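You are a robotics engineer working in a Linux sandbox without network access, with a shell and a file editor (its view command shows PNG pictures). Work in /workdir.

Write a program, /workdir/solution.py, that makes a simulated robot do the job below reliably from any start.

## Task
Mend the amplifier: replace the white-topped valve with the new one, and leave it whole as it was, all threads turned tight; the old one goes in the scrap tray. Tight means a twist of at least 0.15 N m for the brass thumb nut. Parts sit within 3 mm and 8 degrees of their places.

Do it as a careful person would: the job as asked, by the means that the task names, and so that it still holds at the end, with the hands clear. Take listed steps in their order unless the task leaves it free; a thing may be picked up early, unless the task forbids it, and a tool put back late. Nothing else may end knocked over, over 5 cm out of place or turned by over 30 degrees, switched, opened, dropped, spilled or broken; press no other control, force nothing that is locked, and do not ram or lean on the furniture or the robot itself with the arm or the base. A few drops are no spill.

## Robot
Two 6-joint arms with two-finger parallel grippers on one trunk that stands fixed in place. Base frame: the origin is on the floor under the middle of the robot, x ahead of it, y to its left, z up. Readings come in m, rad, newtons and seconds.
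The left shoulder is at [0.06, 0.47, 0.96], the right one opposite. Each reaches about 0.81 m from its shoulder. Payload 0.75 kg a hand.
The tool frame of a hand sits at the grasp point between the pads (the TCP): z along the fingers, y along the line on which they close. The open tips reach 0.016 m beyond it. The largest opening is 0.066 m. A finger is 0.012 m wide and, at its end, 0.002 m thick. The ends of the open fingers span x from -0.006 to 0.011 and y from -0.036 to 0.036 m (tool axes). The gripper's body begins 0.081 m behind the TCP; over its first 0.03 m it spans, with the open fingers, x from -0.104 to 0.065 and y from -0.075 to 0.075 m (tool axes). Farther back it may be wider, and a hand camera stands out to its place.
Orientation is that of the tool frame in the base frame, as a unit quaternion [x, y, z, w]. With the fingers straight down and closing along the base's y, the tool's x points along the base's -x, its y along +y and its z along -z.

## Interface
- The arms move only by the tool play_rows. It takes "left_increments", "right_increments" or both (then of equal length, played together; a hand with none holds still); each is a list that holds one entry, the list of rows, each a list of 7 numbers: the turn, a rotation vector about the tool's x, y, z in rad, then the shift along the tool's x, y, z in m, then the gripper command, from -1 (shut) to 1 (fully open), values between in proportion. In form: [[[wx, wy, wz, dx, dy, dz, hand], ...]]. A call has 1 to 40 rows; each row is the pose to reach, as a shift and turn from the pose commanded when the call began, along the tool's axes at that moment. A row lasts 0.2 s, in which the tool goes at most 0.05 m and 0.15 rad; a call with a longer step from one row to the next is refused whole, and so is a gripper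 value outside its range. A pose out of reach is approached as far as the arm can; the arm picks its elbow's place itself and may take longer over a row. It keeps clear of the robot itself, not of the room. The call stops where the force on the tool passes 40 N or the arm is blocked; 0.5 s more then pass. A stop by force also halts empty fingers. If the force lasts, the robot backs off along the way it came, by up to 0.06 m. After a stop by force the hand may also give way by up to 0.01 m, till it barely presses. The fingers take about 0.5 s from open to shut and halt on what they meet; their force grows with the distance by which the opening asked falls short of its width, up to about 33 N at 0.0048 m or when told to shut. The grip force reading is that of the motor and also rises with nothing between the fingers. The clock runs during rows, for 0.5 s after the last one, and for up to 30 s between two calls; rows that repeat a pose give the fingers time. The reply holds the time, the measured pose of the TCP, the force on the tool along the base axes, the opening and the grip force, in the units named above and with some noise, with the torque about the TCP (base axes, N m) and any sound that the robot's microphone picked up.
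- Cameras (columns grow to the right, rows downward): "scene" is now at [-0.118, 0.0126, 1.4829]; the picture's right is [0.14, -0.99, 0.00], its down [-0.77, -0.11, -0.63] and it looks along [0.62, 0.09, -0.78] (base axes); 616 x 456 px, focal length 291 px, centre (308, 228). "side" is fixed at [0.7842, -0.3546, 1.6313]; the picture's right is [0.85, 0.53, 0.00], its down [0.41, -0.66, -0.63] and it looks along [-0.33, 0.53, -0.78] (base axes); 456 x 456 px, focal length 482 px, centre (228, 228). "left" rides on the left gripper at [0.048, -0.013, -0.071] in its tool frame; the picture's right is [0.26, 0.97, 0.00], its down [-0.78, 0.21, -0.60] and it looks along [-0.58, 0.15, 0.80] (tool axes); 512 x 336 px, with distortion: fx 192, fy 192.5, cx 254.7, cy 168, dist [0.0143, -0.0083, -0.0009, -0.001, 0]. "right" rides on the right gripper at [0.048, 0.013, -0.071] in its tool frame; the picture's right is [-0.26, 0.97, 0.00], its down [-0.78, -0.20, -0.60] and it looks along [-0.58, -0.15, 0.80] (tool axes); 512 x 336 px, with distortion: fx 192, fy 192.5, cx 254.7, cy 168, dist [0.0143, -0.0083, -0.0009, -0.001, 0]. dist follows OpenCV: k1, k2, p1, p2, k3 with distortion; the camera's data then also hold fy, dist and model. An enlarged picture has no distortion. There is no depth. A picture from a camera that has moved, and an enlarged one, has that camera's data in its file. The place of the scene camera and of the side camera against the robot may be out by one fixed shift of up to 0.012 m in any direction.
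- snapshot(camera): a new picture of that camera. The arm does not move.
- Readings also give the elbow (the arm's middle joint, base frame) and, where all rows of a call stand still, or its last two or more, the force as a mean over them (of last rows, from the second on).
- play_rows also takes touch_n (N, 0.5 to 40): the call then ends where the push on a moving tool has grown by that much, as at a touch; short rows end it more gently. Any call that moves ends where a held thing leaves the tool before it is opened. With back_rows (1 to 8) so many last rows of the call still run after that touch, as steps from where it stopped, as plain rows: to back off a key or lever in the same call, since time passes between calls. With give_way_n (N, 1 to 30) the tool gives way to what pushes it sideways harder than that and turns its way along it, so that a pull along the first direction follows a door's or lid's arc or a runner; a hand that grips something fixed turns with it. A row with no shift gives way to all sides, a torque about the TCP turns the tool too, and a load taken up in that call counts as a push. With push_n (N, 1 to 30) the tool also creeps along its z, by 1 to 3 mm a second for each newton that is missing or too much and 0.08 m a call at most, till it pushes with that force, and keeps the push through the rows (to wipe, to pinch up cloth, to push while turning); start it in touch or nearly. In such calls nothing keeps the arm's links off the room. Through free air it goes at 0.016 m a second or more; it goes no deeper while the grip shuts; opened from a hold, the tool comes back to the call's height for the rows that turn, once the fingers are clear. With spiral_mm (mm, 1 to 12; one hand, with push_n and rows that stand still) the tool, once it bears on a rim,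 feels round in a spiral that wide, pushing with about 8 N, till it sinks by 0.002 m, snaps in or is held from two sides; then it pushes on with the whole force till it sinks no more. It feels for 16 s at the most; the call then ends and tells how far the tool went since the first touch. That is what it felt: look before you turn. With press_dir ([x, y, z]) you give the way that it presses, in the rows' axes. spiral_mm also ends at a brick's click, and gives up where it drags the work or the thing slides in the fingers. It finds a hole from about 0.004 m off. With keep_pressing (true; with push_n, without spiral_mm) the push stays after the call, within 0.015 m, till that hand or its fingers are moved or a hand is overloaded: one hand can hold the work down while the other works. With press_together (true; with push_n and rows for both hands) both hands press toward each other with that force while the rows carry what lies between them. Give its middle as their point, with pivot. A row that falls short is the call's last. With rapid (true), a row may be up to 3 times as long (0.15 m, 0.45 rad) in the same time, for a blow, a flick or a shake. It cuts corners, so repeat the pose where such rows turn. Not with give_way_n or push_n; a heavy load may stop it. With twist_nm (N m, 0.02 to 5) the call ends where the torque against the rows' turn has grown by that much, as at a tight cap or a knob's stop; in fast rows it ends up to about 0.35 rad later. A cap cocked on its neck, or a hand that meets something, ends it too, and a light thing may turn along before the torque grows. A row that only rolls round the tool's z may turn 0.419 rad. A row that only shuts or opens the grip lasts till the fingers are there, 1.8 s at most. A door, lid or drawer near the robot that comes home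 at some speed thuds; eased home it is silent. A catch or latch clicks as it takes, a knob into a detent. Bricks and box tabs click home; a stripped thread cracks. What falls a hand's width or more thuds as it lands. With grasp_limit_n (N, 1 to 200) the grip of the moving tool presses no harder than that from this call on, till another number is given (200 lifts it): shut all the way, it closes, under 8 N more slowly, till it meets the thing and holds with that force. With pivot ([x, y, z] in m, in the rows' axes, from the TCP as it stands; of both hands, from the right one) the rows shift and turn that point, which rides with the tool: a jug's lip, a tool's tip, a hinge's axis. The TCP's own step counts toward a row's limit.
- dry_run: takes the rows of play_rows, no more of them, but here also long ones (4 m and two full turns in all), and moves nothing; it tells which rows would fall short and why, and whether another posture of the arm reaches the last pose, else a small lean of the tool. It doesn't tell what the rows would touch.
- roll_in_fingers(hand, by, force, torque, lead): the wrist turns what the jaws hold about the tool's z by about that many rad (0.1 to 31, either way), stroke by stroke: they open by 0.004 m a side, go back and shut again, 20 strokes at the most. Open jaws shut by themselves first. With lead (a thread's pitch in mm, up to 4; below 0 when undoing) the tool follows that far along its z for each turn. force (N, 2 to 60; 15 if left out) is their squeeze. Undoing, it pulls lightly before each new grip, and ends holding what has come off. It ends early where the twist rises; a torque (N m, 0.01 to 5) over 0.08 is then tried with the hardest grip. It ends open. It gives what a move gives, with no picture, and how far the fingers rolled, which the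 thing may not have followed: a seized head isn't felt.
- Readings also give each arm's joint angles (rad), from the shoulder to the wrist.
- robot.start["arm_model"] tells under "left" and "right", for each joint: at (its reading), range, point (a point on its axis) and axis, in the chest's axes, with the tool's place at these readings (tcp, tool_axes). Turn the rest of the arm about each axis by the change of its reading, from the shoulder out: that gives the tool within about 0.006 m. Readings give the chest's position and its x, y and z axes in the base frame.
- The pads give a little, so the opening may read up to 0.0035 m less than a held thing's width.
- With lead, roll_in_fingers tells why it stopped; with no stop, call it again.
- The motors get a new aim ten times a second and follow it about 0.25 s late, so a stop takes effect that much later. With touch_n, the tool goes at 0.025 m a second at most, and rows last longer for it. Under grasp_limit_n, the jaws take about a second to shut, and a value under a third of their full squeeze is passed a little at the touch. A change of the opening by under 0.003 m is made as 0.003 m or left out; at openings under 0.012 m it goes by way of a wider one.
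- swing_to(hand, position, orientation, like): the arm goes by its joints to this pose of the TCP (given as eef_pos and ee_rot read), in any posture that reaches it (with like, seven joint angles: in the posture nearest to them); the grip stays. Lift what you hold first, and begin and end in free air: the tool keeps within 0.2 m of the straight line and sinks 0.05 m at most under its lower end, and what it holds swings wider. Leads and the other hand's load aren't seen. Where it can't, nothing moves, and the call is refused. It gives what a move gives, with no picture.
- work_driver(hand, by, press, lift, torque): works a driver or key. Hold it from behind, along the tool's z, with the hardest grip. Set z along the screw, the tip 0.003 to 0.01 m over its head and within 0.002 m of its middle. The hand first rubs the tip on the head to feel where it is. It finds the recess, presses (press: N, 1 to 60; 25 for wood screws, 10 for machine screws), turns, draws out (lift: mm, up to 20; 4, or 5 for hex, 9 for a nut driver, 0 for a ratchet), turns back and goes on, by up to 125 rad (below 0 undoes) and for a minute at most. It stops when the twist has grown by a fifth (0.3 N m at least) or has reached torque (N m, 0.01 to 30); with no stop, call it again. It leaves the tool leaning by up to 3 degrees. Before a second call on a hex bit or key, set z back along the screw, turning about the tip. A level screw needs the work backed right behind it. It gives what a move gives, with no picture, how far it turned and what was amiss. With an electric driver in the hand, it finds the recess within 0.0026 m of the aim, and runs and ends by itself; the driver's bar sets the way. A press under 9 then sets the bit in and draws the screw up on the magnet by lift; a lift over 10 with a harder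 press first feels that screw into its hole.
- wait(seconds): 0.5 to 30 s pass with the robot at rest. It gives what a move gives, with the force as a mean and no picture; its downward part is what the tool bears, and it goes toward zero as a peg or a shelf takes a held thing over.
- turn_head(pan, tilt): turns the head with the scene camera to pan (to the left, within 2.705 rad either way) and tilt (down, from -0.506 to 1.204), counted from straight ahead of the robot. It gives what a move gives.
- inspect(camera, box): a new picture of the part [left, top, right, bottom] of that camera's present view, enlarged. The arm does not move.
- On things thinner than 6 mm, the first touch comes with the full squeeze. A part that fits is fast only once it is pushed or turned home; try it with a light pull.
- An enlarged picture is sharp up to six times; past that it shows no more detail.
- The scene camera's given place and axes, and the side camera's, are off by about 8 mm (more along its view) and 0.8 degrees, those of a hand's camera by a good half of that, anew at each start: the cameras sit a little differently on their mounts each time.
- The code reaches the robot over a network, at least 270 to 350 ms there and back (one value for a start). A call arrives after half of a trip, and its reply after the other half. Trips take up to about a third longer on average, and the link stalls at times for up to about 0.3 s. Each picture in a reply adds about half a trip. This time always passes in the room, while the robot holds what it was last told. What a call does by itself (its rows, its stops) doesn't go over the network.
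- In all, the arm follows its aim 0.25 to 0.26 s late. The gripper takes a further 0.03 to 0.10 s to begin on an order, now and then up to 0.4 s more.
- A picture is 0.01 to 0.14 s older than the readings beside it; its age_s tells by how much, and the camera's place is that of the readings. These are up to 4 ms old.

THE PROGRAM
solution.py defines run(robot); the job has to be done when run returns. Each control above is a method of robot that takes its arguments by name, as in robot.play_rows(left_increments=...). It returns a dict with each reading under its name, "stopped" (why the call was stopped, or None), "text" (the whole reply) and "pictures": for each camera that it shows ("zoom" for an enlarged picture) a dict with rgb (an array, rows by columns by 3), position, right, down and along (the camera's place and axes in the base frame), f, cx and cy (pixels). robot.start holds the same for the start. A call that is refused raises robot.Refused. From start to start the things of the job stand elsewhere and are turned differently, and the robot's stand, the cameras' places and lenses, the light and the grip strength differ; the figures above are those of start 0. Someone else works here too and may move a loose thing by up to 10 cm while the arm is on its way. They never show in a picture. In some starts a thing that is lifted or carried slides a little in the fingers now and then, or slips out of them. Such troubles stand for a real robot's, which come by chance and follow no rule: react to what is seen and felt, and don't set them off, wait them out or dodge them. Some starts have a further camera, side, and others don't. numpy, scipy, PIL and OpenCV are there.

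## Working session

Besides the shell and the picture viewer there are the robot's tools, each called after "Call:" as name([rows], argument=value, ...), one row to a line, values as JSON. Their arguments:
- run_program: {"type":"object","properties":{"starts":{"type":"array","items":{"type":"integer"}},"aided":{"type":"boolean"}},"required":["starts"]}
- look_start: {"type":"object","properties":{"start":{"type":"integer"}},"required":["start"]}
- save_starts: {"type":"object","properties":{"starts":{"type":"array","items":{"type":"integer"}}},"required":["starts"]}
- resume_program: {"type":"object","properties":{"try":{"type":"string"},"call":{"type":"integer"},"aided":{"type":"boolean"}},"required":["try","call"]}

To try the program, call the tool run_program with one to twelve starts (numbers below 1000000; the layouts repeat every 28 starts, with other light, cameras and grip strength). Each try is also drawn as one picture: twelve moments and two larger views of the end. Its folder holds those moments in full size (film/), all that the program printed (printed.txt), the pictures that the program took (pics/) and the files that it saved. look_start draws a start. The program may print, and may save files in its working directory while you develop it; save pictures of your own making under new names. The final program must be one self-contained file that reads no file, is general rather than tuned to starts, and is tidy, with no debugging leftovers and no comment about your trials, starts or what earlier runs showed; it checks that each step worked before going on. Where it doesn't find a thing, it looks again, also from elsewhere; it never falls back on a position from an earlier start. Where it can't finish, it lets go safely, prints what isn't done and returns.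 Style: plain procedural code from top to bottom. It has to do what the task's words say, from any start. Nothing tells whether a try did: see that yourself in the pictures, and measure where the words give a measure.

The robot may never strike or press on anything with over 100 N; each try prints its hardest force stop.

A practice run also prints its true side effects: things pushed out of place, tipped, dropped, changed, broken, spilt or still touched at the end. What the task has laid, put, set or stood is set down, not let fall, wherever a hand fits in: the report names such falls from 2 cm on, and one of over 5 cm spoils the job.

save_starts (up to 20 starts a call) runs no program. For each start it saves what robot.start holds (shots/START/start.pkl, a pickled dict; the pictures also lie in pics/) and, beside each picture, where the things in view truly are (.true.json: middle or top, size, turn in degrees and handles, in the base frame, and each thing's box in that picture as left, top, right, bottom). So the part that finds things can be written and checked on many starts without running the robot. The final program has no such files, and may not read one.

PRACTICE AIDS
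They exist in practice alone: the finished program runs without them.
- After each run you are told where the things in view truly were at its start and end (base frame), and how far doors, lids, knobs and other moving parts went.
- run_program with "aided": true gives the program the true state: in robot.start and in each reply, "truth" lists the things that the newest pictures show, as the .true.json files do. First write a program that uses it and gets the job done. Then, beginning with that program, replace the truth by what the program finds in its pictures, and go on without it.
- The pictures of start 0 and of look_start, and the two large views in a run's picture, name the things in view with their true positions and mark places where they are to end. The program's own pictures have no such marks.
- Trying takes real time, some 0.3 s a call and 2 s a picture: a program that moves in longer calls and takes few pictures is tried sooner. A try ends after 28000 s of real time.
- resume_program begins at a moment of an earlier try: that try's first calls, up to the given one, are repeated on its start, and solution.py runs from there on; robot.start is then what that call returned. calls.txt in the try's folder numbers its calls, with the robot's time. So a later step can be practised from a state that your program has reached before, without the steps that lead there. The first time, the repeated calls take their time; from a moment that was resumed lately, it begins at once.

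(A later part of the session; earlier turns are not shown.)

View /workdir/v/a.png

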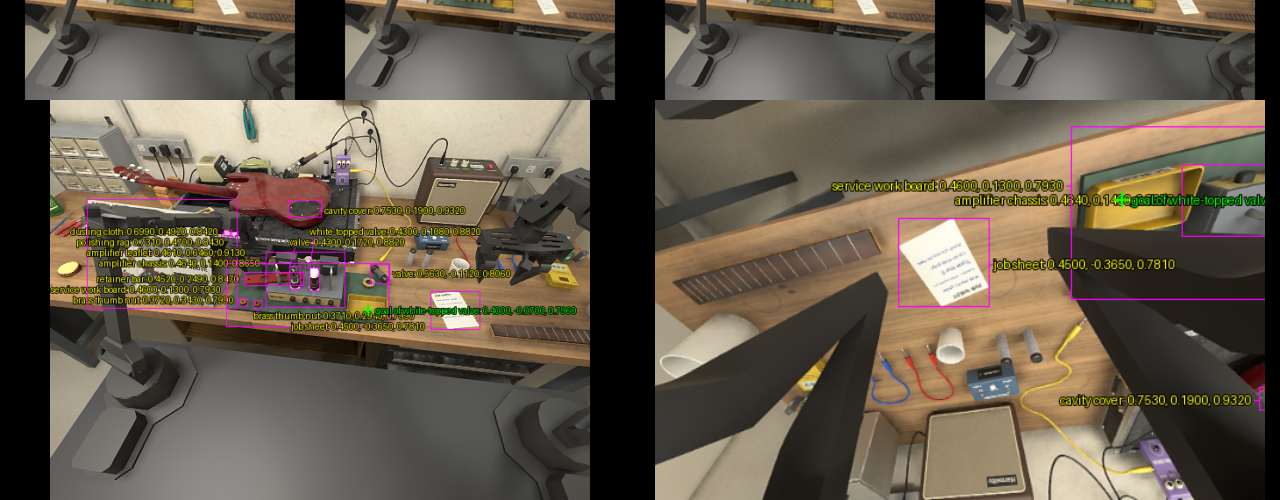

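```bash
cd /workdir && ls && wc -l src/* && cat src/a_base.py src/b_vision.py
```

```text
ampviews.pkl
ana.py
ba.py
build.py
dev.py
devlib.py
e1.py
e2.py
e3.py
e4.py
e5.py
e6.py
e7.py
e8.py
eng.py
exp.py
kv.py
lay.pkl
lg.sh
lib0.py
lib1.py
mont.py
mounts.pkl
pics
plot.py
runs
shots
show.py
solution.py
src
start0
t1.py
t2.py
t3.py
t4.py
t5.py
t6.py
t7.py
t8.py
v
  194 src/a_base.py
  166 src/b_vision.py
  345 src/c_motion.py
  262 src/d_nuts.py
  967 total
"""Replaces the white-topped valve of the amplifier.

The left hand works on the amplifier; the right hand serves the scrap tray and fetches the new valve.
Things are located by fitting outlines of simple shape models to the hand cameras' pictures. Every look
at the amplifier also refines an estimate of the arms' joint errors, so all poses below are true ones.
Poses are 4x4 matrices, lengths are in metres.
"""
import cv2
import numpy as np
from scipy.spatial import ConvexHull
from scipy.spatial.transform import Rotation

inv, norm = np.linalg.inv, np.linalg.norm
UP = np.array([0.0, 0.0, 1.0])
DOWN = np.diag([-1.0, 1.0, -1.0])
JOINTS = [0, 1, 3, 4, 5, 6]
ROLL_LIMIT = 2.85
WRIST_REACH = 0.57
TRAVEL_HEIGHT = 1.0
FINGER_TIP = 0.016
ROLLING_LEAN = np.radians(5.5)
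SHORT_STROKE = np.radians(48)

# Heights over the bench top, and places along the bar, in the amplifier's frame (x back, y along the bar).
BENCH_HEIGHT = 0.78
BOARD_TOP = 0.012
CHASSIS_TOP = 0.062
VALVE_SEAT = 0.055
BAR_TOP = 0.152
STUD_Y = 0.085
SOCKET_Y = 0.032

BAR_THICKNESS = 0.008
NUT_HEIGHT = 0.014
VALVE_LENGTH = 0.094
THREAD = 0.006
PITCH = 0.001
TIGHTENING_TORQUE = 0.3
LIGHT_GRIP, FIRM_GRIP, FULL_GRIP = 8, 20, 200

# Colour changes from the outside to the inside of an outline.
RED, YELLOW, BRIGHT, DARK = (1, -1, 0), (1, 1, -2), (1, 1, 1), (-1, -1, -1)

world = {}


class Trouble(Exception):
    """A step that could not be done."""


# ---------------------------------------------------------------- geometry

def rotation(vector):
    return Rotation.from_rotvec(vector).as_matrix()


def rotation_vector(matrix):
    return Rotation.from_matrix(matrix).as_rotvec()


def frame(position=(0, 0, 0), axes=np.eye(3)):
    pose = np.eye(4)
    pose[:3, :3], pose[:3, 3] = axes, position
    return pose


def spin(angle):
    return frame(axes=rotation(UP * angle))


def apply(pose, points):
    return np.asarray(points, float) @ pose[:3, :3].T + pose[:3, 3]


def raised(pose, height):
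    return frame(UP * height) @ pose


def turned_about(pose, vector, centre):
    axes = rotation(vector)
    return frame(centre - axes @ centre, axes) @ pose


def difference(goal, pose):
    """The shift and the turn that take pose to goal."""
    return np.r_[goal[:3, 3] - pose[:3, 3], rotation_vector(goal[:3, :3] @ pose[:3, :3].T)]


def between(start, goal, share):
    step = difference(goal, start) * share
    return frame(start[:3, 3] + step[:3], rotation(step[3:]) @ start[:3, :3])


def unit(vector):
    return np.asarray(vector, float) / max(norm(vector), 1e-12)


def tilt_between(a, b):
    """The smallest turn that takes direction a to direction b."""
    return unit(np.cross(a, b)) * np.arctan2(norm(np.cross(a, b)), np.dot(a, b))


def heading(direction):
    return np.arctan2(direction[1], direction[0])


def wrap(angle):
    return (angle + np.pi) % (2 * np.pi) - np.pi


def on_amplifier(x=0.0, y=0.0, z=0.0):
    return world["amplifier"] @ frame((x, y, z))


# ---------------------------------------------------------------- shape models

def part(points, cue=None, solid=True, weight=1.0, above=-np.inf):
    """A convex piece of a model. Solid pieces hide others; weight 0 leaves its own outline unused."""
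    points = np.array(points, float)
    return {"points": points, "cue": np.zeros(3) if cue is None else unit(cue), "weight": weight, "above": above,
            "faces": np.unique(ConvexHull(points).equations.round(6), axis=0) if solid else None}


def lathe(profile, x=0.0, y=0.0):
    angles = np.arange(40) * 2 * np.pi / 40
    return np.vstack([np.c_[x + r * np.cos(angles), y + r * np.sin(angles), np.full(40, z)] for r, z in profile])


def slab(xs, ys, zs, radius=0.0):
    (x0, x1), (y0, y1) = sorted(xs), sorted(ys)
    corners = [(x1 - radius, y1 - radius), (x0 + radius, y1 - radius),
               (x0 + radius, y0 + radius), (x1 - radius, y0 + radius)]
    arc = np.linspace(0, np.pi / 2, 6 if radius else 1)
    return np.array([(x + radius * np.cos(a + k * np.pi / 2), y + radius * np.sin(a + k * np.pi / 2), z)
                     for z in zs for k, (x, y) in enumerate(corners) for a in arc])


def placed(pose, model):
    """The model's pieces, carried into the frame in which pose is given."""
    return [dict(p, points=apply(pose, p["points"]), faces=None if p["faces"] is None else p["faces"] @ inv(pose))
            for p in model]


def screens(model):
    return [dict(p, weight=0) for p in model if p["faces"] is not None]


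def finger_tips(opening):
    sections = [((-0.0013, 0.0086), (0.0, 0.0018), FINGER_TIP), ((-0.0154, 0.0166), (0.0038, 0.0194), -0.024)]
    return [part([(x, side * (opening / 2 + y), z) for xs, ys, z in sections for x in xs for y in ys],
                 DARK, above=-0.023) for side in (-1, 1)]


def whole_fingers(opening):
    sections = [((-0.0015, 0.009), (0.0, 0.002), FINGER_TIP), ((-0.028, 0.03), (0.005, 0.05), -0.055)]
    return [part([(x, side * (opening / 2 + y), z) for xs, ys, z in sections for x in xs for y in ys], weight=0)
            for side in (-1, 1)]


# The nut's and the bar's origins lie in the middle of their top faces, a valve's at the end of its spigot.
NUT = [part(lathe([(0.01205, 0)]), solid=False, weight=2),
       part(lathe([(0.00324, 0)]), solid=False, weight=2),
       part(lathe([(0.0123, -0.0005), (0.0123, -0.011)]), YELLOW, weight=0.2)]
BAR = [part(slab((-0.019, 0.019), (-0.098, 0.098), (-BAR_THICKNESS, 0), 0.006), RED),
       *(part(lathe([(0.0133, 0)], 0, y), (-1, 1, 0), solid=False) for y in (-SOCKET_Y, SOCKET_Y))]
VALVE = [part(lathe([(0.016, 0.012), (0.016, 0.028)]), DARK),
         part(lathe([(0.0145, 0.028), (0.0145, 0.082), (0.012, 0.089), (0.007, 0.093), (0.001, 0.094)]), DARK)]
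CHASSIS = [part(slab((-0.0352, 0.1143), (-0.125, 0.125), [CHASSIS_TOP]), solid=False),
           part(lathe([(0.0137, 0.1098)], 0.0845), BRIGHT, solid=False, weight=0.5),
           part(lathe([(0.0137, 0.109), (0.0137, CHASSIS_TOP)], 0.0845), weight=0),
           part(slab((0.065, 0.095), (0.04, 0.11), [0.1213]), solid=False, weight=0.5),
           part(slab((0.065, 0.095), (-0.04, -0.11), [0.1213]), solid=False, weight=0.5),
           *(part(slab((0.055, 0.105), (side * 0.04, side * 0.11), (CHASSIS_TOP, 0.12)), weight=0) for side in (-1, 1)),
           *(part(lathe([(0.0179, CHASSIS_TOP), (0.0179, 0.0718)], 0, y), BRIGHT) for y in (-SOCKET_Y, SOCKET_Y))]


POSTS = [part(lathe(profile, 0, y), solid=len(profile) > 1, weight=weight) for y in (-STUD_Y, STUD_Y)
         for profile, weight in (([(0.005, CHASSIS_TOP), (0.005, BAR_TOP - BAR_THICKNESS)], 1),
                                 ([(0.003, BAR_TOP - BAR_THICKNESS), (0.003, 0.1575), (0.002, 0.1588)], 1),
                                 ([(0.0019, 0.159)], 1))]


def amplifier_model():
    """The amplifier with the parts that are on it now."""
    model = CHASSIS + POSTS
    for side in world["valves"]:
        model += screens(placed(frame((0, side * SOCKET_Y, VALVE_SEAT)), VALVE))
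    if world["bar on"]:
        model += placed(frame((0, 0, BAR_TOP)), BAR)
    for side in world["nuts"]:
        model += placed(frame((0, side * STUD_Y, BAR_TOP + NUT_HEIGHT)), NUT)
    return model


# ---------------------------------------------------------------- fitting models to pictures

def project(camera, points):
    local = apply(inv(camera["pose"]), points)
    return local[..., :2] / np.maximum(local[..., 2:], 1e-3) * camera["f"] + camera["centre"]


def sample(image, pixels):
    pixels = pixels.astype(np.float32)
    return cv2.remap(image, pixels[..., 0], pixels[..., 1], cv2.INTER_LINEAR, borderMode=cv2.BORDER_REPLICATE)


def hidden(camera, points, pieces):
    """Which of the points lie behind one of the solid pieces."""
    eye = camera["pose"][:3, 3]
    rays = points - eye
    last = 1 - 0.002 / norm(rays, axis=1)
    result = np.zeros(len(points), bool)
    for faces in (p["faces"] for p in pieces if p["faces"] is not None):
        rate = rays @ faces[:, :3].T
        crossing = (0.0007 - faces[:, 3] - faces[:, :3] @ eye) / np.where(np.abs(rate) < 1e-12, 1e-12, rate)
        enter = np.where(rate < 0, crossing, 0).max(axis=1).clip(0)
        result |= enter < np.minimum(np.where(rate >= 0, crossing, 1).min(axis=1), last)
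    return result


def outline(camera, pose, model, step=4.0):
    """Visible outline points of a model: world places, outward normals in the picture, cues and weights."""
    height, width = camera["image"].shape[:2]
    pieces, rows = placed(pose, model), [np.zeros((0, 9))]
    for piece in pieces:
        corners = piece["points"]
        depth = apply(inv(camera["pose"]), corners)[:, 2]
        if not piece["weight"] or depth.min() < 0.004:
            continue
        pixels = project(camera, corners)
        hull = cv2.convexHull(pixels.astype(np.float32), returnPoints=False)[:, 0]
        sides = pixels[np.roll(hull, -1)] - pixels[hull]
        lengths = norm(sides, axis=1) + 1e-9
        run_up = np.r_[0, np.cumsum(lengths)]
        stations = np.arange(step / 2, run_up[-1], step)
        k = np.searchsorted(run_up, stations) - 1
        a, b, share = hull[k], np.roll(hull, -1)[k], (stations - run_up[k]) / lengths[k]
        share = share * depth[a] / (share * depth[a] + (1 - share) * depth[b])
        points = corners[a] + (corners[b] - corners[a]) * share[:, None]
        spots = project(camera, points)
        keep = (spots > 3).all(axis=1) & (spots < (width - 4, height - 4)).all(axis=1)
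        keep &= apply(inv(pose), points)[:, 2] > piece["above"]
        keep[keep] = ~hidden(camera, points[keep], [p for p in pieces if p is not piece] + camera["screens"])
        normals = np.c_[sides[k, 1], -sides[k, 0]] / lengths[k, None]
        rows.append(np.c_[points, normals, np.tile(np.r_[piece["cue"], piece["weight"]], (len(k), 1))][keep])
    rows = np.vstack(rows)
    return rows[:, :3], rows[:, 3:5], rows[:, 5:8], rows[:, 8]


def contrast(change, cues):
    return np.where(cues.any(axis=1)[:, None], np.einsum("nsc,nc->ns", change, cues), norm(change, axis=2))


def find_edges(camera, pixels, normals, cues, reach):
    """For each outline point, how far along its normal the picture's edge lies, and how clear it is."""
    steps = np.arange(-reach - 1.5, reach + 1.6, 0.5)
    along = np.c_[-normals[:, 1], normals[:, 0]]
    profile = sum(sample(camera["image"], (pixels + k * along)[:, None] + steps[:, None] * normals[:, None])
                  for k in (-1.2, 0, 1.2)) / 3
    edge = contrast(profile[:, :-4] - profile[:, 4:], cues)
    before, middle, after, steps = edge[:, :-2], edge[:, 1:-1], edge[:, 2:], steps[3:-3]
    peaks = (middle >= before) & (middle > after)
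    best = (peaks * np.sqrt(middle.clip(0)) * np.exp(-0.5 * (steps / reach) ** 2)).argmax(axis=1)
    a, b, c, found = (values[np.arange(len(best)), best] for values in (before, middle, after, peaks))
    offset = steps[best] + 0.25 * np.clip((a - c) / np.minimum(a - 2 * b + c, -1e-6), -1, 1)
    return offset, np.clip((b - 3) / 15, 0, 1) * found


def fit(cameras, pose, model, spread, about=(0, 0, 0), reaches=(10, 7, 5, 3, 2, 2)):
    """Moves a model onto the pictures' edges, held to its first pose by spread (3 shifts and 3 turns).

    Returns the pose and the share of the outline that lies on an edge.
    """
    first, prior, quality = pose, np.diag(np.asarray(spread, float) ** -2), 0.0
    for reach in reaches:
        views = []
        for camera in cameras:
            points, normals, cues, weights = outline(camera, pose, model)
            if len(points) >= 12:
                pixels = project(camera, points)
                offset, clarity = find_edges(camera, pixels, normals, cues, reach)
                views.append((camera, apply(inv(pose), points), normals, pixels + offset[:, None] * normals,
                              clarity, weights))
        if not views:
            return first, 0.0
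        for round_ in range(5):
            centre = apply(pose, about)
            matrix, vector, hits = prior.copy(), prior @ difference(first @ frame(about), pose @ frame(about)), []
            for camera, local, normals, targets, clarity, weights in views:
                points = apply(pose, local)
                seen = apply(inv(camera["pose"]), points)
                error = ((targets - project(camera, points)) * normals).sum(axis=1)
                slope = np.c_[normals, -(normals * seen[:, :2]).sum(axis=1) / seen[:, 2]] * camera["f"] / seen[:, 2:]
                slope = slope @ camera["pose"][:3, :3].T
                jacobian = np.c_[slope, np.cross(points - centre, slope)]
                trust = clarity * weights / (1 + (error / max(0.5, reach * 0.5 * 0.7 ** round_)) ** 2) ** 2
                matrix += jacobian.T @ (jacobian * trust[:, None])
                vector += jacobian.T @ (trust * error)
                hits.append(clarity * (np.abs(error) < 1))
            step = np.linalg.solve(matrix, vector)
            pose, quality = frame(step[:3]) @ turned_about(pose, step[3:], centre), np.concatenate(hits).mean()
    show(cameras, pose, model, quality)  #DEV
    return pose, quality


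def slide(camera, pose, model, reach):
    """Shifts a model across the picture, by up to reach pixels, to where it fits best; returns pose and score."""
    points, normals, cues, weights = outline(camera, pose, model, 6.0)
    if len(points) < 8:
        return pose, 0.0
    pixels, image = project(camera, points), cv2.GaussianBlur(camera["image"], (0, 0), 1.5)
    shifts = np.mgrid[-reach:reach + 1:2, -reach:reach + 1:2].reshape(2, -1).T
    change = sample(image, (pixels - 2 * normals)[:, None] + shifts) - sample(image, (pixels + 2 * normals)[:, None] + shifts)
    scores = weights @ np.tanh(contrast(change, cues) / np.where(cues.any(axis=1), 30, 60)[:, None]) / weights.sum()
    depth = np.median(apply(inv(camera["pose"]), points)[:, 2])
    return frame(camera["pose"][:3, :2] @ shifts[scores.argmax()] * depth / camera["f"]) @ pose, scores.max()


def overhead(camera, centre, size, pixel):
    """The picture, redrawn as a far camera straight above centre would see the level plane through centre."""
    count = int(size / pixel)
    grid = (np.mgrid[:count, :count].transpose(1, 2, 0) - count // 2) * pixel
    plane = (centre + np.stack([-grid[..., 1], grid[..., 0], 0 * grid[..., 0]], axis=-1))
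    pixels = project(camera, plane)
    valid = (pixels > 1).all(axis=2) & (pixels < np.array(camera["image"].shape[1::-1]) - 2).all(axis=2)
    valid[valid] = ~hidden(camera, plane[valid], camera["screens"])
    return {"image": sample(camera["image"], pixels), "pose": frame(centre + 10 * UP, DOWN), "f": 10 / pixel,
            "centre": np.full(2, count // 2), "screens": [], "valid": valid, "plane": plane}


def candidates(camera, model, postures, centre, size, cue, count=4, pixel=0.0015):
    """The likeliest poses of a thing that lies, in one of the postures, within a square around centre."""
    top = overhead(camera, np.asarray(centre, float), size, pixel)
    shade = cv2.GaussianBlur(top["image"] @ unit(cue).astype(np.float32), (0, 0), 1.2)
    slope = np.stack(np.gradient(shade)[::-1], axis=-1)
    valid = cv2.erode(top["valid"].astype(np.uint8), np.ones((7, 7), np.uint8))
    slope = (slope * (valid / (norm(slope, axis=2) + 3))[..., None]).astype(np.float32)
    scores = []
    for posture in postures:
        points, normals, cues, _ = outline(top, frame(centre) @ posture, model, 1.0)
        offsets = np.round(project(top, points) - top["centre"]).astype(int)
        half = np.abs(offsets).max()
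        kernel = np.zeros((2 * half + 1, 2 * half + 1, 2), np.float32)
        np.add.at(kernel, (offsets[:, 1] + half, offsets[:, 0] + half), -normals * np.sign(cues @ cue)[:, None])
        scores.append(sum(cv2.filter2D(slope[..., k], -1, kernel[..., k], borderType=cv2.BORDER_CONSTANT)
                          for k in (0, 1)) / len(points))
    best, which, found = np.max(scores, axis=0), np.argmax(scores, axis=0), []
    for _ in range(count):
        spot = np.unravel_index(best.argmax(), best.shape)
        if best[spot] > 0.15:
            found.append(frame(top["plane"][spot]) @ postures[which[spot]])
            log('candidate', np.round(best[spot], 2), top["plane"][spot])  #DEV
        best[norm(top["plane"] - top["plane"][spot], axis=2) < 0.015] = 0
    return found


def colour_at(camera, points):
    return np.median(sample(camera["image"], project(camera, points)[None])[0], axis=0)
```

```bash
cd /workdir && cat src/c_motion.py
```

```text
# ---------------------------------------------------------------- the arms

def kinematics(arm, joints):
    """The tool pose that the robot reads at these joint angles, and its Jacobian."""
    pose, axes, points = world["chest"], [], []
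    for angle, (at, axis, point) in zip(joints, arm["joints"]):
        axes.append(pose[:3, :3] @ axis)
        points.append(apply(pose, point))
        pose = pose @ turned_about(np.eye(4), axis * (angle - at), point)
    pose = pose @ arm["tool"]
    return pose, np.c_[np.cross(axes, pose[:3, 3] - np.array(points)), axes].T


def joints_for(arm, pose, joints):
    for _ in range(80):
        reached, jacobian = kinematics(arm, joints)
        error = difference(pose, reached)
        if norm(error) < 1e-5:
            return joints
        step = np.linalg.solve(jacobian.T @ jacobian + 1e-6 * np.eye(6), jacobian.T @ error)
        joints = joints + step * min(1, 0.3 / np.abs(step).max())
    raise Trouble(f"a pose is out of the {arm['name']} arm's reach")


def reading(arm, name):
    return world["reply"][f"{arm['name']}_{name}"]


def read_pose(arm):
    return frame(reading(arm, "eef_pos"), Rotation.from_quat(reading(arm, "ee_rot")).as_matrix())


def read_joints(arm):
    return joints_for(arm, read_pose(arm), np.array(reading(arm, "joint angles"))[JOINTS])


def true_pose(arm, joints=None):
    error = world["errors"][arm["errors"]]
    return frame(error[6:]) @ kinematics(arm, (read_joints(arm) if joints is None else joints) + error[:6])[0]


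def true_joints_for(arm, pose, joints):
    error = world["errors"][arm["errors"]]
    return joints_for(arm, frame(-error[6:]) @ pose, joints + error[:6]) - error[:6]


def picture_pose(picture):
    axes = np.array([picture["right"], picture["down"], picture["along"]]).T
    return frame(picture["position"], Rotation.from_matrix(axes).as_matrix())


def set_up(robot):
    """Reads the arms' build. The errors are the amplifier's place and turn, then 6 joints and a shift an arm."""
    start = robot.start
    world.update({"robot": robot, "reply": start, "errors": np.zeros(22), "doubt": np.zeros((22, 22)),
                  "chest": frame(start["chest position"]), "valves": {-1, 1}, "nuts": {-1, 1}, "bar on": True})
    world["nut"] = {side: {"name": "nut", "model": NUT, "middle": (0, 0, 0), "view": 130, "width": 0.023}
                    for side in (-1, 1)}
    world["bar"] = {"name": "bar", "model": BAR, "middle": (0, 0, 0), "view": 400, "width": 0.0365}
    world["doubt"][:4, :4] = np.diag([0.03, 0.03, 0.03, 0.2]) ** 2
    for name, errors in (("left", slice(4, 13)), ("right", slice(13, 22))):
        model = start["arm_model"][name]
        arm = world[name] = {
            "name": name, "errors": errors, "grip": 1.0, "held": None,
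            "joints": [(model["at"][j], unit(model["axis"][j]), np.array(model["point"][j])) for j in JOINTS],
            "ranges": np.array(model["range"])[JOINTS], "shoulder": apply(world["chest"], model["point"][1]),
            "tool": frame(model["tcp"], Rotation.from_matrix(np.array(model["tool_axes"]).T).as_matrix()),
            "sag": np.array([0, -0.006, -0.002, -0.003, 0, 0])}
        arm["given mount"] = arm["mount"] = inv(read_pose(arm)) @ picture_pose(start["pictures"][name])
        arm["aim"], jacobian = kinematics(arm, read_joints(arm))
        at_tip = np.c_[jacobian[:3], np.eye(3)] / 0.005
        spread = np.array([0.025, 0.01, 0.01, 0.05, 0.035, 0.04, 0.004, 0.004, 0.003])
        world["doubt"][errors, errors] = inv(np.diag(spread ** -2) + at_tip.T @ at_tip)


def play(arm, aims, **options):
    """Plays commanded poses as rows; returns why the call was cut short, or None."""
    rows, last = [], np.zeros(3)
    for aim in aims:
        step = inv(arm["aim"]) @ aim
        turn = rotation_vector(step[:3, :3])
        last = min((turn + unit(turn) * 2 * np.pi * k for k in (-1, 0, 1)), key=lambda v: norm(v - last))
        rows.append([float(value) for value in (*last, *step[:3, 3], arm["grip"])])
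    reply = world["reply"] = world["robot"].play_rows(**{arm["name"] + "_increments": [rows]}, **options)
    stop = reply["stopped"] or ("out of reach" if "out of reach" in reply["text"] else None)
    arm["aim"] = read_pose(arm) if stop else aims[-1]
    said(arm, stop)  #DEV
    return stop


def slack(arm):
    """How far each joint's command has to lead it, beyond its sag, before friction lets it move."""
    pose = read_pose(arm)
    radius = norm((apply(pose, (0, 0, -0.1)) - arm["shoulder"])[:2])
    return np.array([0.0025, 0.017 + (radius - 0.39) * 0.035, 0.007, 0.002, 0.003, 0.003])


def follow(arm, path, free=True):
    """Leads the joints along a path. In free air, what is left over at its end tells how the joints sag."""
    lead, band, aims = joints_for(arm, arm["aim"], path[0]) - path[0], slack(arm), [arm["aim"]]
    travel = np.abs(path[-1] - path[0])
    least = np.where(travel > 0.0015, np.minimum(0.0015, 0.3 * travel / len(path)), 0.0015)
    for before, after in zip(path, path[1:]):
        way = np.sign(after - before) * (np.abs(after - before) > least)
        lead = np.where(way != 0, arm["sag"] + way * band, np.clip(lead, arm["sag"] - band / 2, arm["sag"] + band / 2))
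        last, aim = aims[-1], kinematics(arm, after + lead)[0]
        step = difference(aim, last)
        count = int(max(norm(step[:3]) / 0.048, norm(step[3:]) / 0.145)) + 1
        aims += [between(last, aim, (k + 1) / count) for k in range(count)]
    aims = aims[1:] + aims[-1:]
    for first in range(0, len(aims), 40):
        stop = play(arm, aims[first:first + 40])
        if stop:
            return stop
    if free:
        joints = read_joints(arm)
        lead = joints_for(arm, arm["aim"], joints) - joints
        moved = (joints - path[0]) * way > 0.003
        arm["sag"] = np.where(moved, arm["sag"] + 0.7 * (lead - way * band - arm["sag"]),
                              np.clip(arm["sag"], lead - band, lead + band))
    return None


def route(arm, goal, stride=0.04, joints=None):
    """Joint angles along the straight way to a pose; the wrist rolls the way round that its range allows."""
    path = [read_joints(arm) if joints is None else joints]
    start = true_pose(arm, path[0])
    tilt = tilt_between(start[:3, 2], goal[:3, 2])
    unrolled = frame(goal[:3, 3], rotation(tilt) @ start[:3, :3])
    count = int(max(norm(goal[:3, 3] - start[:3, 3]) / stride, norm(tilt) / 0.12)) + 1
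    for k in range(count):
        path.append(true_joints_for(arm, between(start, unrolled, (k + 1) / count), path[-1]))
    path = np.array(path)
    roll_left = rotation_vector(unrolled[:3, :3].T @ goal[:3, :3])[2]
    path[:, 5] = np.linspace(path[0, 5], wrap(path[-1, 5] - roll_left), len(path))
    if ((path[1:] < arm["ranges"][:, 0] + 0.03) | (path[1:] > arm["ranges"][:, 1] - 0.03)).any():
        raise Trouble(f"a pose is beyond the {arm['name']} arm's joints")
    return path


def move(arm, goal, stride=0.04, within=None, height_within=0.0015):
    """Goes to a pose through free air; with within, it is corrected until it is that near sideways."""
    for _ in range(3):
        stop = follow(arm, route(arm, goal, stride))
        if not stop:
            break
    else:
        raise Trouble(f"the {arm['name']} arm was stopped: {stop}")
    for _ in range(6 if within else 0):
        error = difference(goal, true_pose(arm))
        if norm(error[:2]) < within and abs(error[2]) < height_within and norm(error[3:]) < 0.02:
            break
        joints, care = read_joints(arm), np.diag([1, 1, 1, 0.05, 0.05, 0.05])
        system = np.vstack([care @ kinematics(arm, joints)[1], np.diag([0.01, 0.03, 0.08, 0.03, 0.01, 0.003])])
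        follow(arm, [joints, joints + np.linalg.lstsq(system, np.r_[care @ error, np.zeros(6)], rcond=None)[0]])
    if within: log('move', _, np.round(difference(goal, true_pose(arm)) * 1e3, 1))  #DEV


def nudge(arm, shift, stride=0.004):
    """Shifts a hand that may be touching something, and returns how far it got along that way."""
    start = true_pose(arm)
    follow(arm, route(arm, frame(shift) @ start, stride), free=False)
    return difference(true_pose(arm), start)[:3] @ unit(shift)


def within_reach(arm, pose):
    """The pose, drawn toward the shoulder as far as the arm's reach demands."""
    wrist = apply(pose, (0, 0, -0.2)) - arm["shoulder"]
    excess = max(norm(wrist[:2]) - np.sqrt(WRIST_REACH ** 2 - wrist[2] ** 2), 0)
    return frame(-excess * unit(wrist * (1, 1, 0))) @ pose


def travel(arm, goal, height=TRAVEL_HEIGHT):
    """Goes up, across and down to a pose."""
    start = true_pose(arm)
    if norm((goal - start)[:2, 3]) > 0.03 or norm(difference(goal, start)[3:]) > 0.3:
        for pose in (start, goal):
            if pose[2, 3] < height - 0.01:
                move(arm, within_reach(arm, raised(pose, height - pose[2, 3])))
    move(arm, goal)


def advance(arm, shift, give=0.003):
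    """Advances in short steps until something holds the hand back; returns whether that happened."""
    path, least = route(arm, frame(shift) @ true_pose(arm), 0.0025), 0.002
    for before, after in zip(path, path[1:]):
        stop = follow(arm, [before, after], free=False)
        lag = difference(true_pose(arm, after), true_pose(arm))[:3] @ unit(shift)
        DEV.setdefault('lags', []).append(round(lag * 1e3, 1))  #DEV
        least = min(least, lag)
        if stop or lag > least + give:
            log('   lags', *DEV.pop('lags'), reading(arm, 'force'))  #DEV
            return True
    log('   lags (no touch)', *DEV.pop('lags'))  #DEV
    return False


def holding(arm, point, yaw):
    """The tool pose that has the held thing upright at a point, with the hand at that yaw."""
    tool = inv(arm["held"])
    return frame(point) @ spin(yaw + np.pi / 2 - heading(tool[:3, 1])) @ tool


def relaxed_aim(arm):
    return kinematics(arm, read_joints(arm) + arm["sag"])[0]


def open_hand(arm, opening):
    arm["grip"], arm["held"] = float(np.clip(opening / 0.033 - 1, -1, 1)), None
    play(arm, [relaxed_aim(arm)] * 3)


def shut_hand(arm, force):
    """Shuts the fingers and returns how far apart they stay."""
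    arm["grip"] = -1.0
    play(arm, [relaxed_aim(arm)] * 5, grasp_limit_n=force)
    return reading(arm, "width")


def roll(arm, angle, step=0.4, **options):
    """Rolls the wrist about the tool's z, which is clockwise seen from above."""
    count = int(abs(angle) / step) + 1
    return play(arm, [arm["aim"] @ spin(angle * min(k + 1, count) / count) for k in range(count + 1)], **options)


def roll_to(arm, joint_angle, **options):
    return roll(arm, joints_for(arm, arm["aim"], read_joints(arm))[5] - joint_angle, **options)


def outward(arm, point):
    return unit((point - arm["shoulder"]) * (1, 1, 0))


def reaching(arm, point, yaw=None, reach=WRIST_REACH):
    """The tool at a point, fingers down and leaning outward as far as the arm's reach demands.

    At yaw 0 the camera is on the robot's side; with no yaw it is on the shoulder's side.
    """
    point = np.asarray(point, float)
    out = outward(arm, point)
    for lean in np.radians(np.arange(61)):
        axes = rotation(np.cross(out, UP) * lean) @ rotation(UP * (heading(out) if yaw is None else yaw)) @ DOWN
        if norm(point - 0.2 * axes[:, 2] - arm["shoulder"]) <= reach:
            break
    return frame(point, axes)


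# ---------------------------------------------------------------- looking with the hands

def photograph(arm, target=None, width=300):
    """A picture from a hand's camera: the whole view, or a part of that width around a point."""
    box = [0, 0, 512, 336]
    if target is not None:
        whole = {"pose": true_pose(arm) @ arm["mount"], "f": 192.0, "centre": np.array([256, 168])}
        half = np.array([width, width * 336 / 512]) / 2
        middle = np.clip(project(whole, np.asarray(target, float)), half, (512, 336) - half)
        box = [int(value) for value in (*(middle - half), *(middle + half))]
    picture = world["robot"].inspect(camera=arm["name"], box=box)
    truth(picture)  #DEV
    picture = picture["pictures"]["zoom"]
    joints = joints_for(arm, picture_pose(picture) @ inv(arm["given mount"]), read_joints(arm))
    tool = true_pose(arm, joints)
    return {"image": picture["rgb"].astype(np.float32), "pose": tool @ arm["mount"], "f": picture["f"],
            "centre": np.array([picture["cx"], picture["cy"]]), "joints": joints, "tool": tool,
            "screens": placed(tool, whole_fingers(reading(arm, "width")))}


def calibrate_camera(arm):
    """Finds how the camera sits on the hand from its view of the open fingers, against changing backgrounds."""
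    brightest, model = 0, finger_tips(reading(arm, "width"))
    for turn in (0, -0.7, -0.7, -0.7, 2.8, 0.7):
        if turn:
            roll(arm, turn)
        camera = photograph(arm, apply(true_pose(arm), (0, 0.003, 0)), 280)
        brightest = np.maximum(brightest, camera["image"])
        camera.update(image=brightest, pose=arm["given mount"], screens=[])
        guesses = [slide(camera, frame(camera["pose"][:3, 2] * depth), model, 40)
                   for depth in np.arange(-0.018, 0.0181, 0.003)]
        pose, quality = fit([camera], max(guesses, key=lambda g: g[1])[0], model, [0.005] * 3 + [0.006] * 3)
        log('fingers', arm['name'], quality, pose[:3, 3] * 1e3, np.degrees(rotation_vector(pose[:3, :3])))  #DEV
        if quality > 0.95 or (turn == 0.7 and quality > 0.7):
            arm["mount"] = inv(pose) @ arm["given mount"]
            return
    raise Trouble(f"the {arm['name']} camera does not show its fingers clearly")


def correct_errors(arm, camera, seen):
    """One Kalman step on the amplifier's place and the arm's errors, from where the arm saw the amplifier."""
    tool, amplifier, errors, doubt = camera["tool"], world["amplifier"], world["errors"], world["doubt"]
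    effect = np.zeros((6, 22))
    effect[:3, :3] = -np.eye(3)
    effect[:, 3] = -np.r_[np.cross(UP, tool[:3, 3] - amplifier[:3, 3]), UP]
    effect[:, arm["errors"]] = np.c_[kinematics(arm, camera["joints"])[1], np.eye(6)[:, :3]]
    doubt[arm["errors"], arm["errors"]] += np.diag([0.002] * 6 + [0.0006] * 3) ** 2
    noise = np.diag([0.0002] * 3 + [0.003] * 3) ** 2
    gain = doubt @ effect.T @ inv(effect @ doubt @ effect.T + noise)
    surprise = difference(amplifier @ inv(seen) @ tool, tool)
    log('surprise', np.round(surprise[:3] * 1e3, 1), np.round(np.degrees(surprise[3:]), 2))  #DEV
    step = gain @ surprise
    errors += step
    doubt -= gain @ effect @ doubt
    world["amplifier"] = frame(step[:3]) @ amplifier @ spin(step[3])
    camera_shift = true_pose(arm, camera["joints"]) @ inv(tool)
    camera.update(tool=camera_shift @ tool, pose=camera_shift @ camera["pose"],
                  screens=placed(camera_shift, camera["screens"]))


def sight_amplifier(arm, camera, reach=16):
    """Corrects the arm's errors from a picture of the amplifier; returns whether that showed it well enough."""
    model, spread = amplifier_model(), [0.01] * 3 + [0.06] * 3
    middle = apply(inv(world["amplifier"]), camera["tool"][:3, 3])
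    if arm["held"] is not None:
        camera["screens"] += screens(placed(camera["tool"] @ arm["held"], arm["thing"]["model"]))
    keep(camera, 'amp', state=(set(world['valves']), set(world['nuts']), world['bar on']))  #DEV
    best, best_quality = None, 0.6
    for guess in (world["amplifier"], slide(camera, world["amplifier"], model, reach)[0]):
        pose, quality = fit([camera], guess, model, spread, middle)
        if quality > best_quality:
            best, best_quality = pose, quality
        if quality > 0.85:
            break
    log('amp', np.round(best_quality, 2))  #DEV
    if best is not None:
        correct_errors(arm, camera, best)
    return best is not None


def find_amplifier(arm):
    """Looks for the red bar from one place after another, and fits the whole amplifier there."""
    model, postures = amplifier_model(), [spin(a) for a in np.radians(np.arange(-90, 90, 4))]
    for x, y in ((0.36, 0.12), (0.44, 0.14), (0.3, 0.05), (0.42, 0.3), (0.36, -0.04)):
        move(arm, reaching(arm, (x, y, BENCH_HEIGHT + 0.33), 0))
        camera = photograph(arm)
        guesses = candidates(camera, BAR, postures, (x + 0.03, y, BENCH_HEIGHT + BAR_TOP), 0.6, RED, 2)
        fits = [fit([camera], raised(guess, -BAR_TOP) @ spin(flip), model, [0.02] * 3 + [0.08] * 3, (0, 0, BAR_TOP))
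                for guess in guesses for flip in (0, np.pi)]
        pose, quality = max(fits, key=lambda f: f[1], default=(None, 0))
        if quality > 0.6:
            level = turned_about(pose, tilt_between(pose[:3, 2], UP), camera["tool"][:3, 3])
            world["amplifier"] = level
            correct_errors(arm, camera, pose)
            return
    raise Trouble("the amplifier was not found")
```

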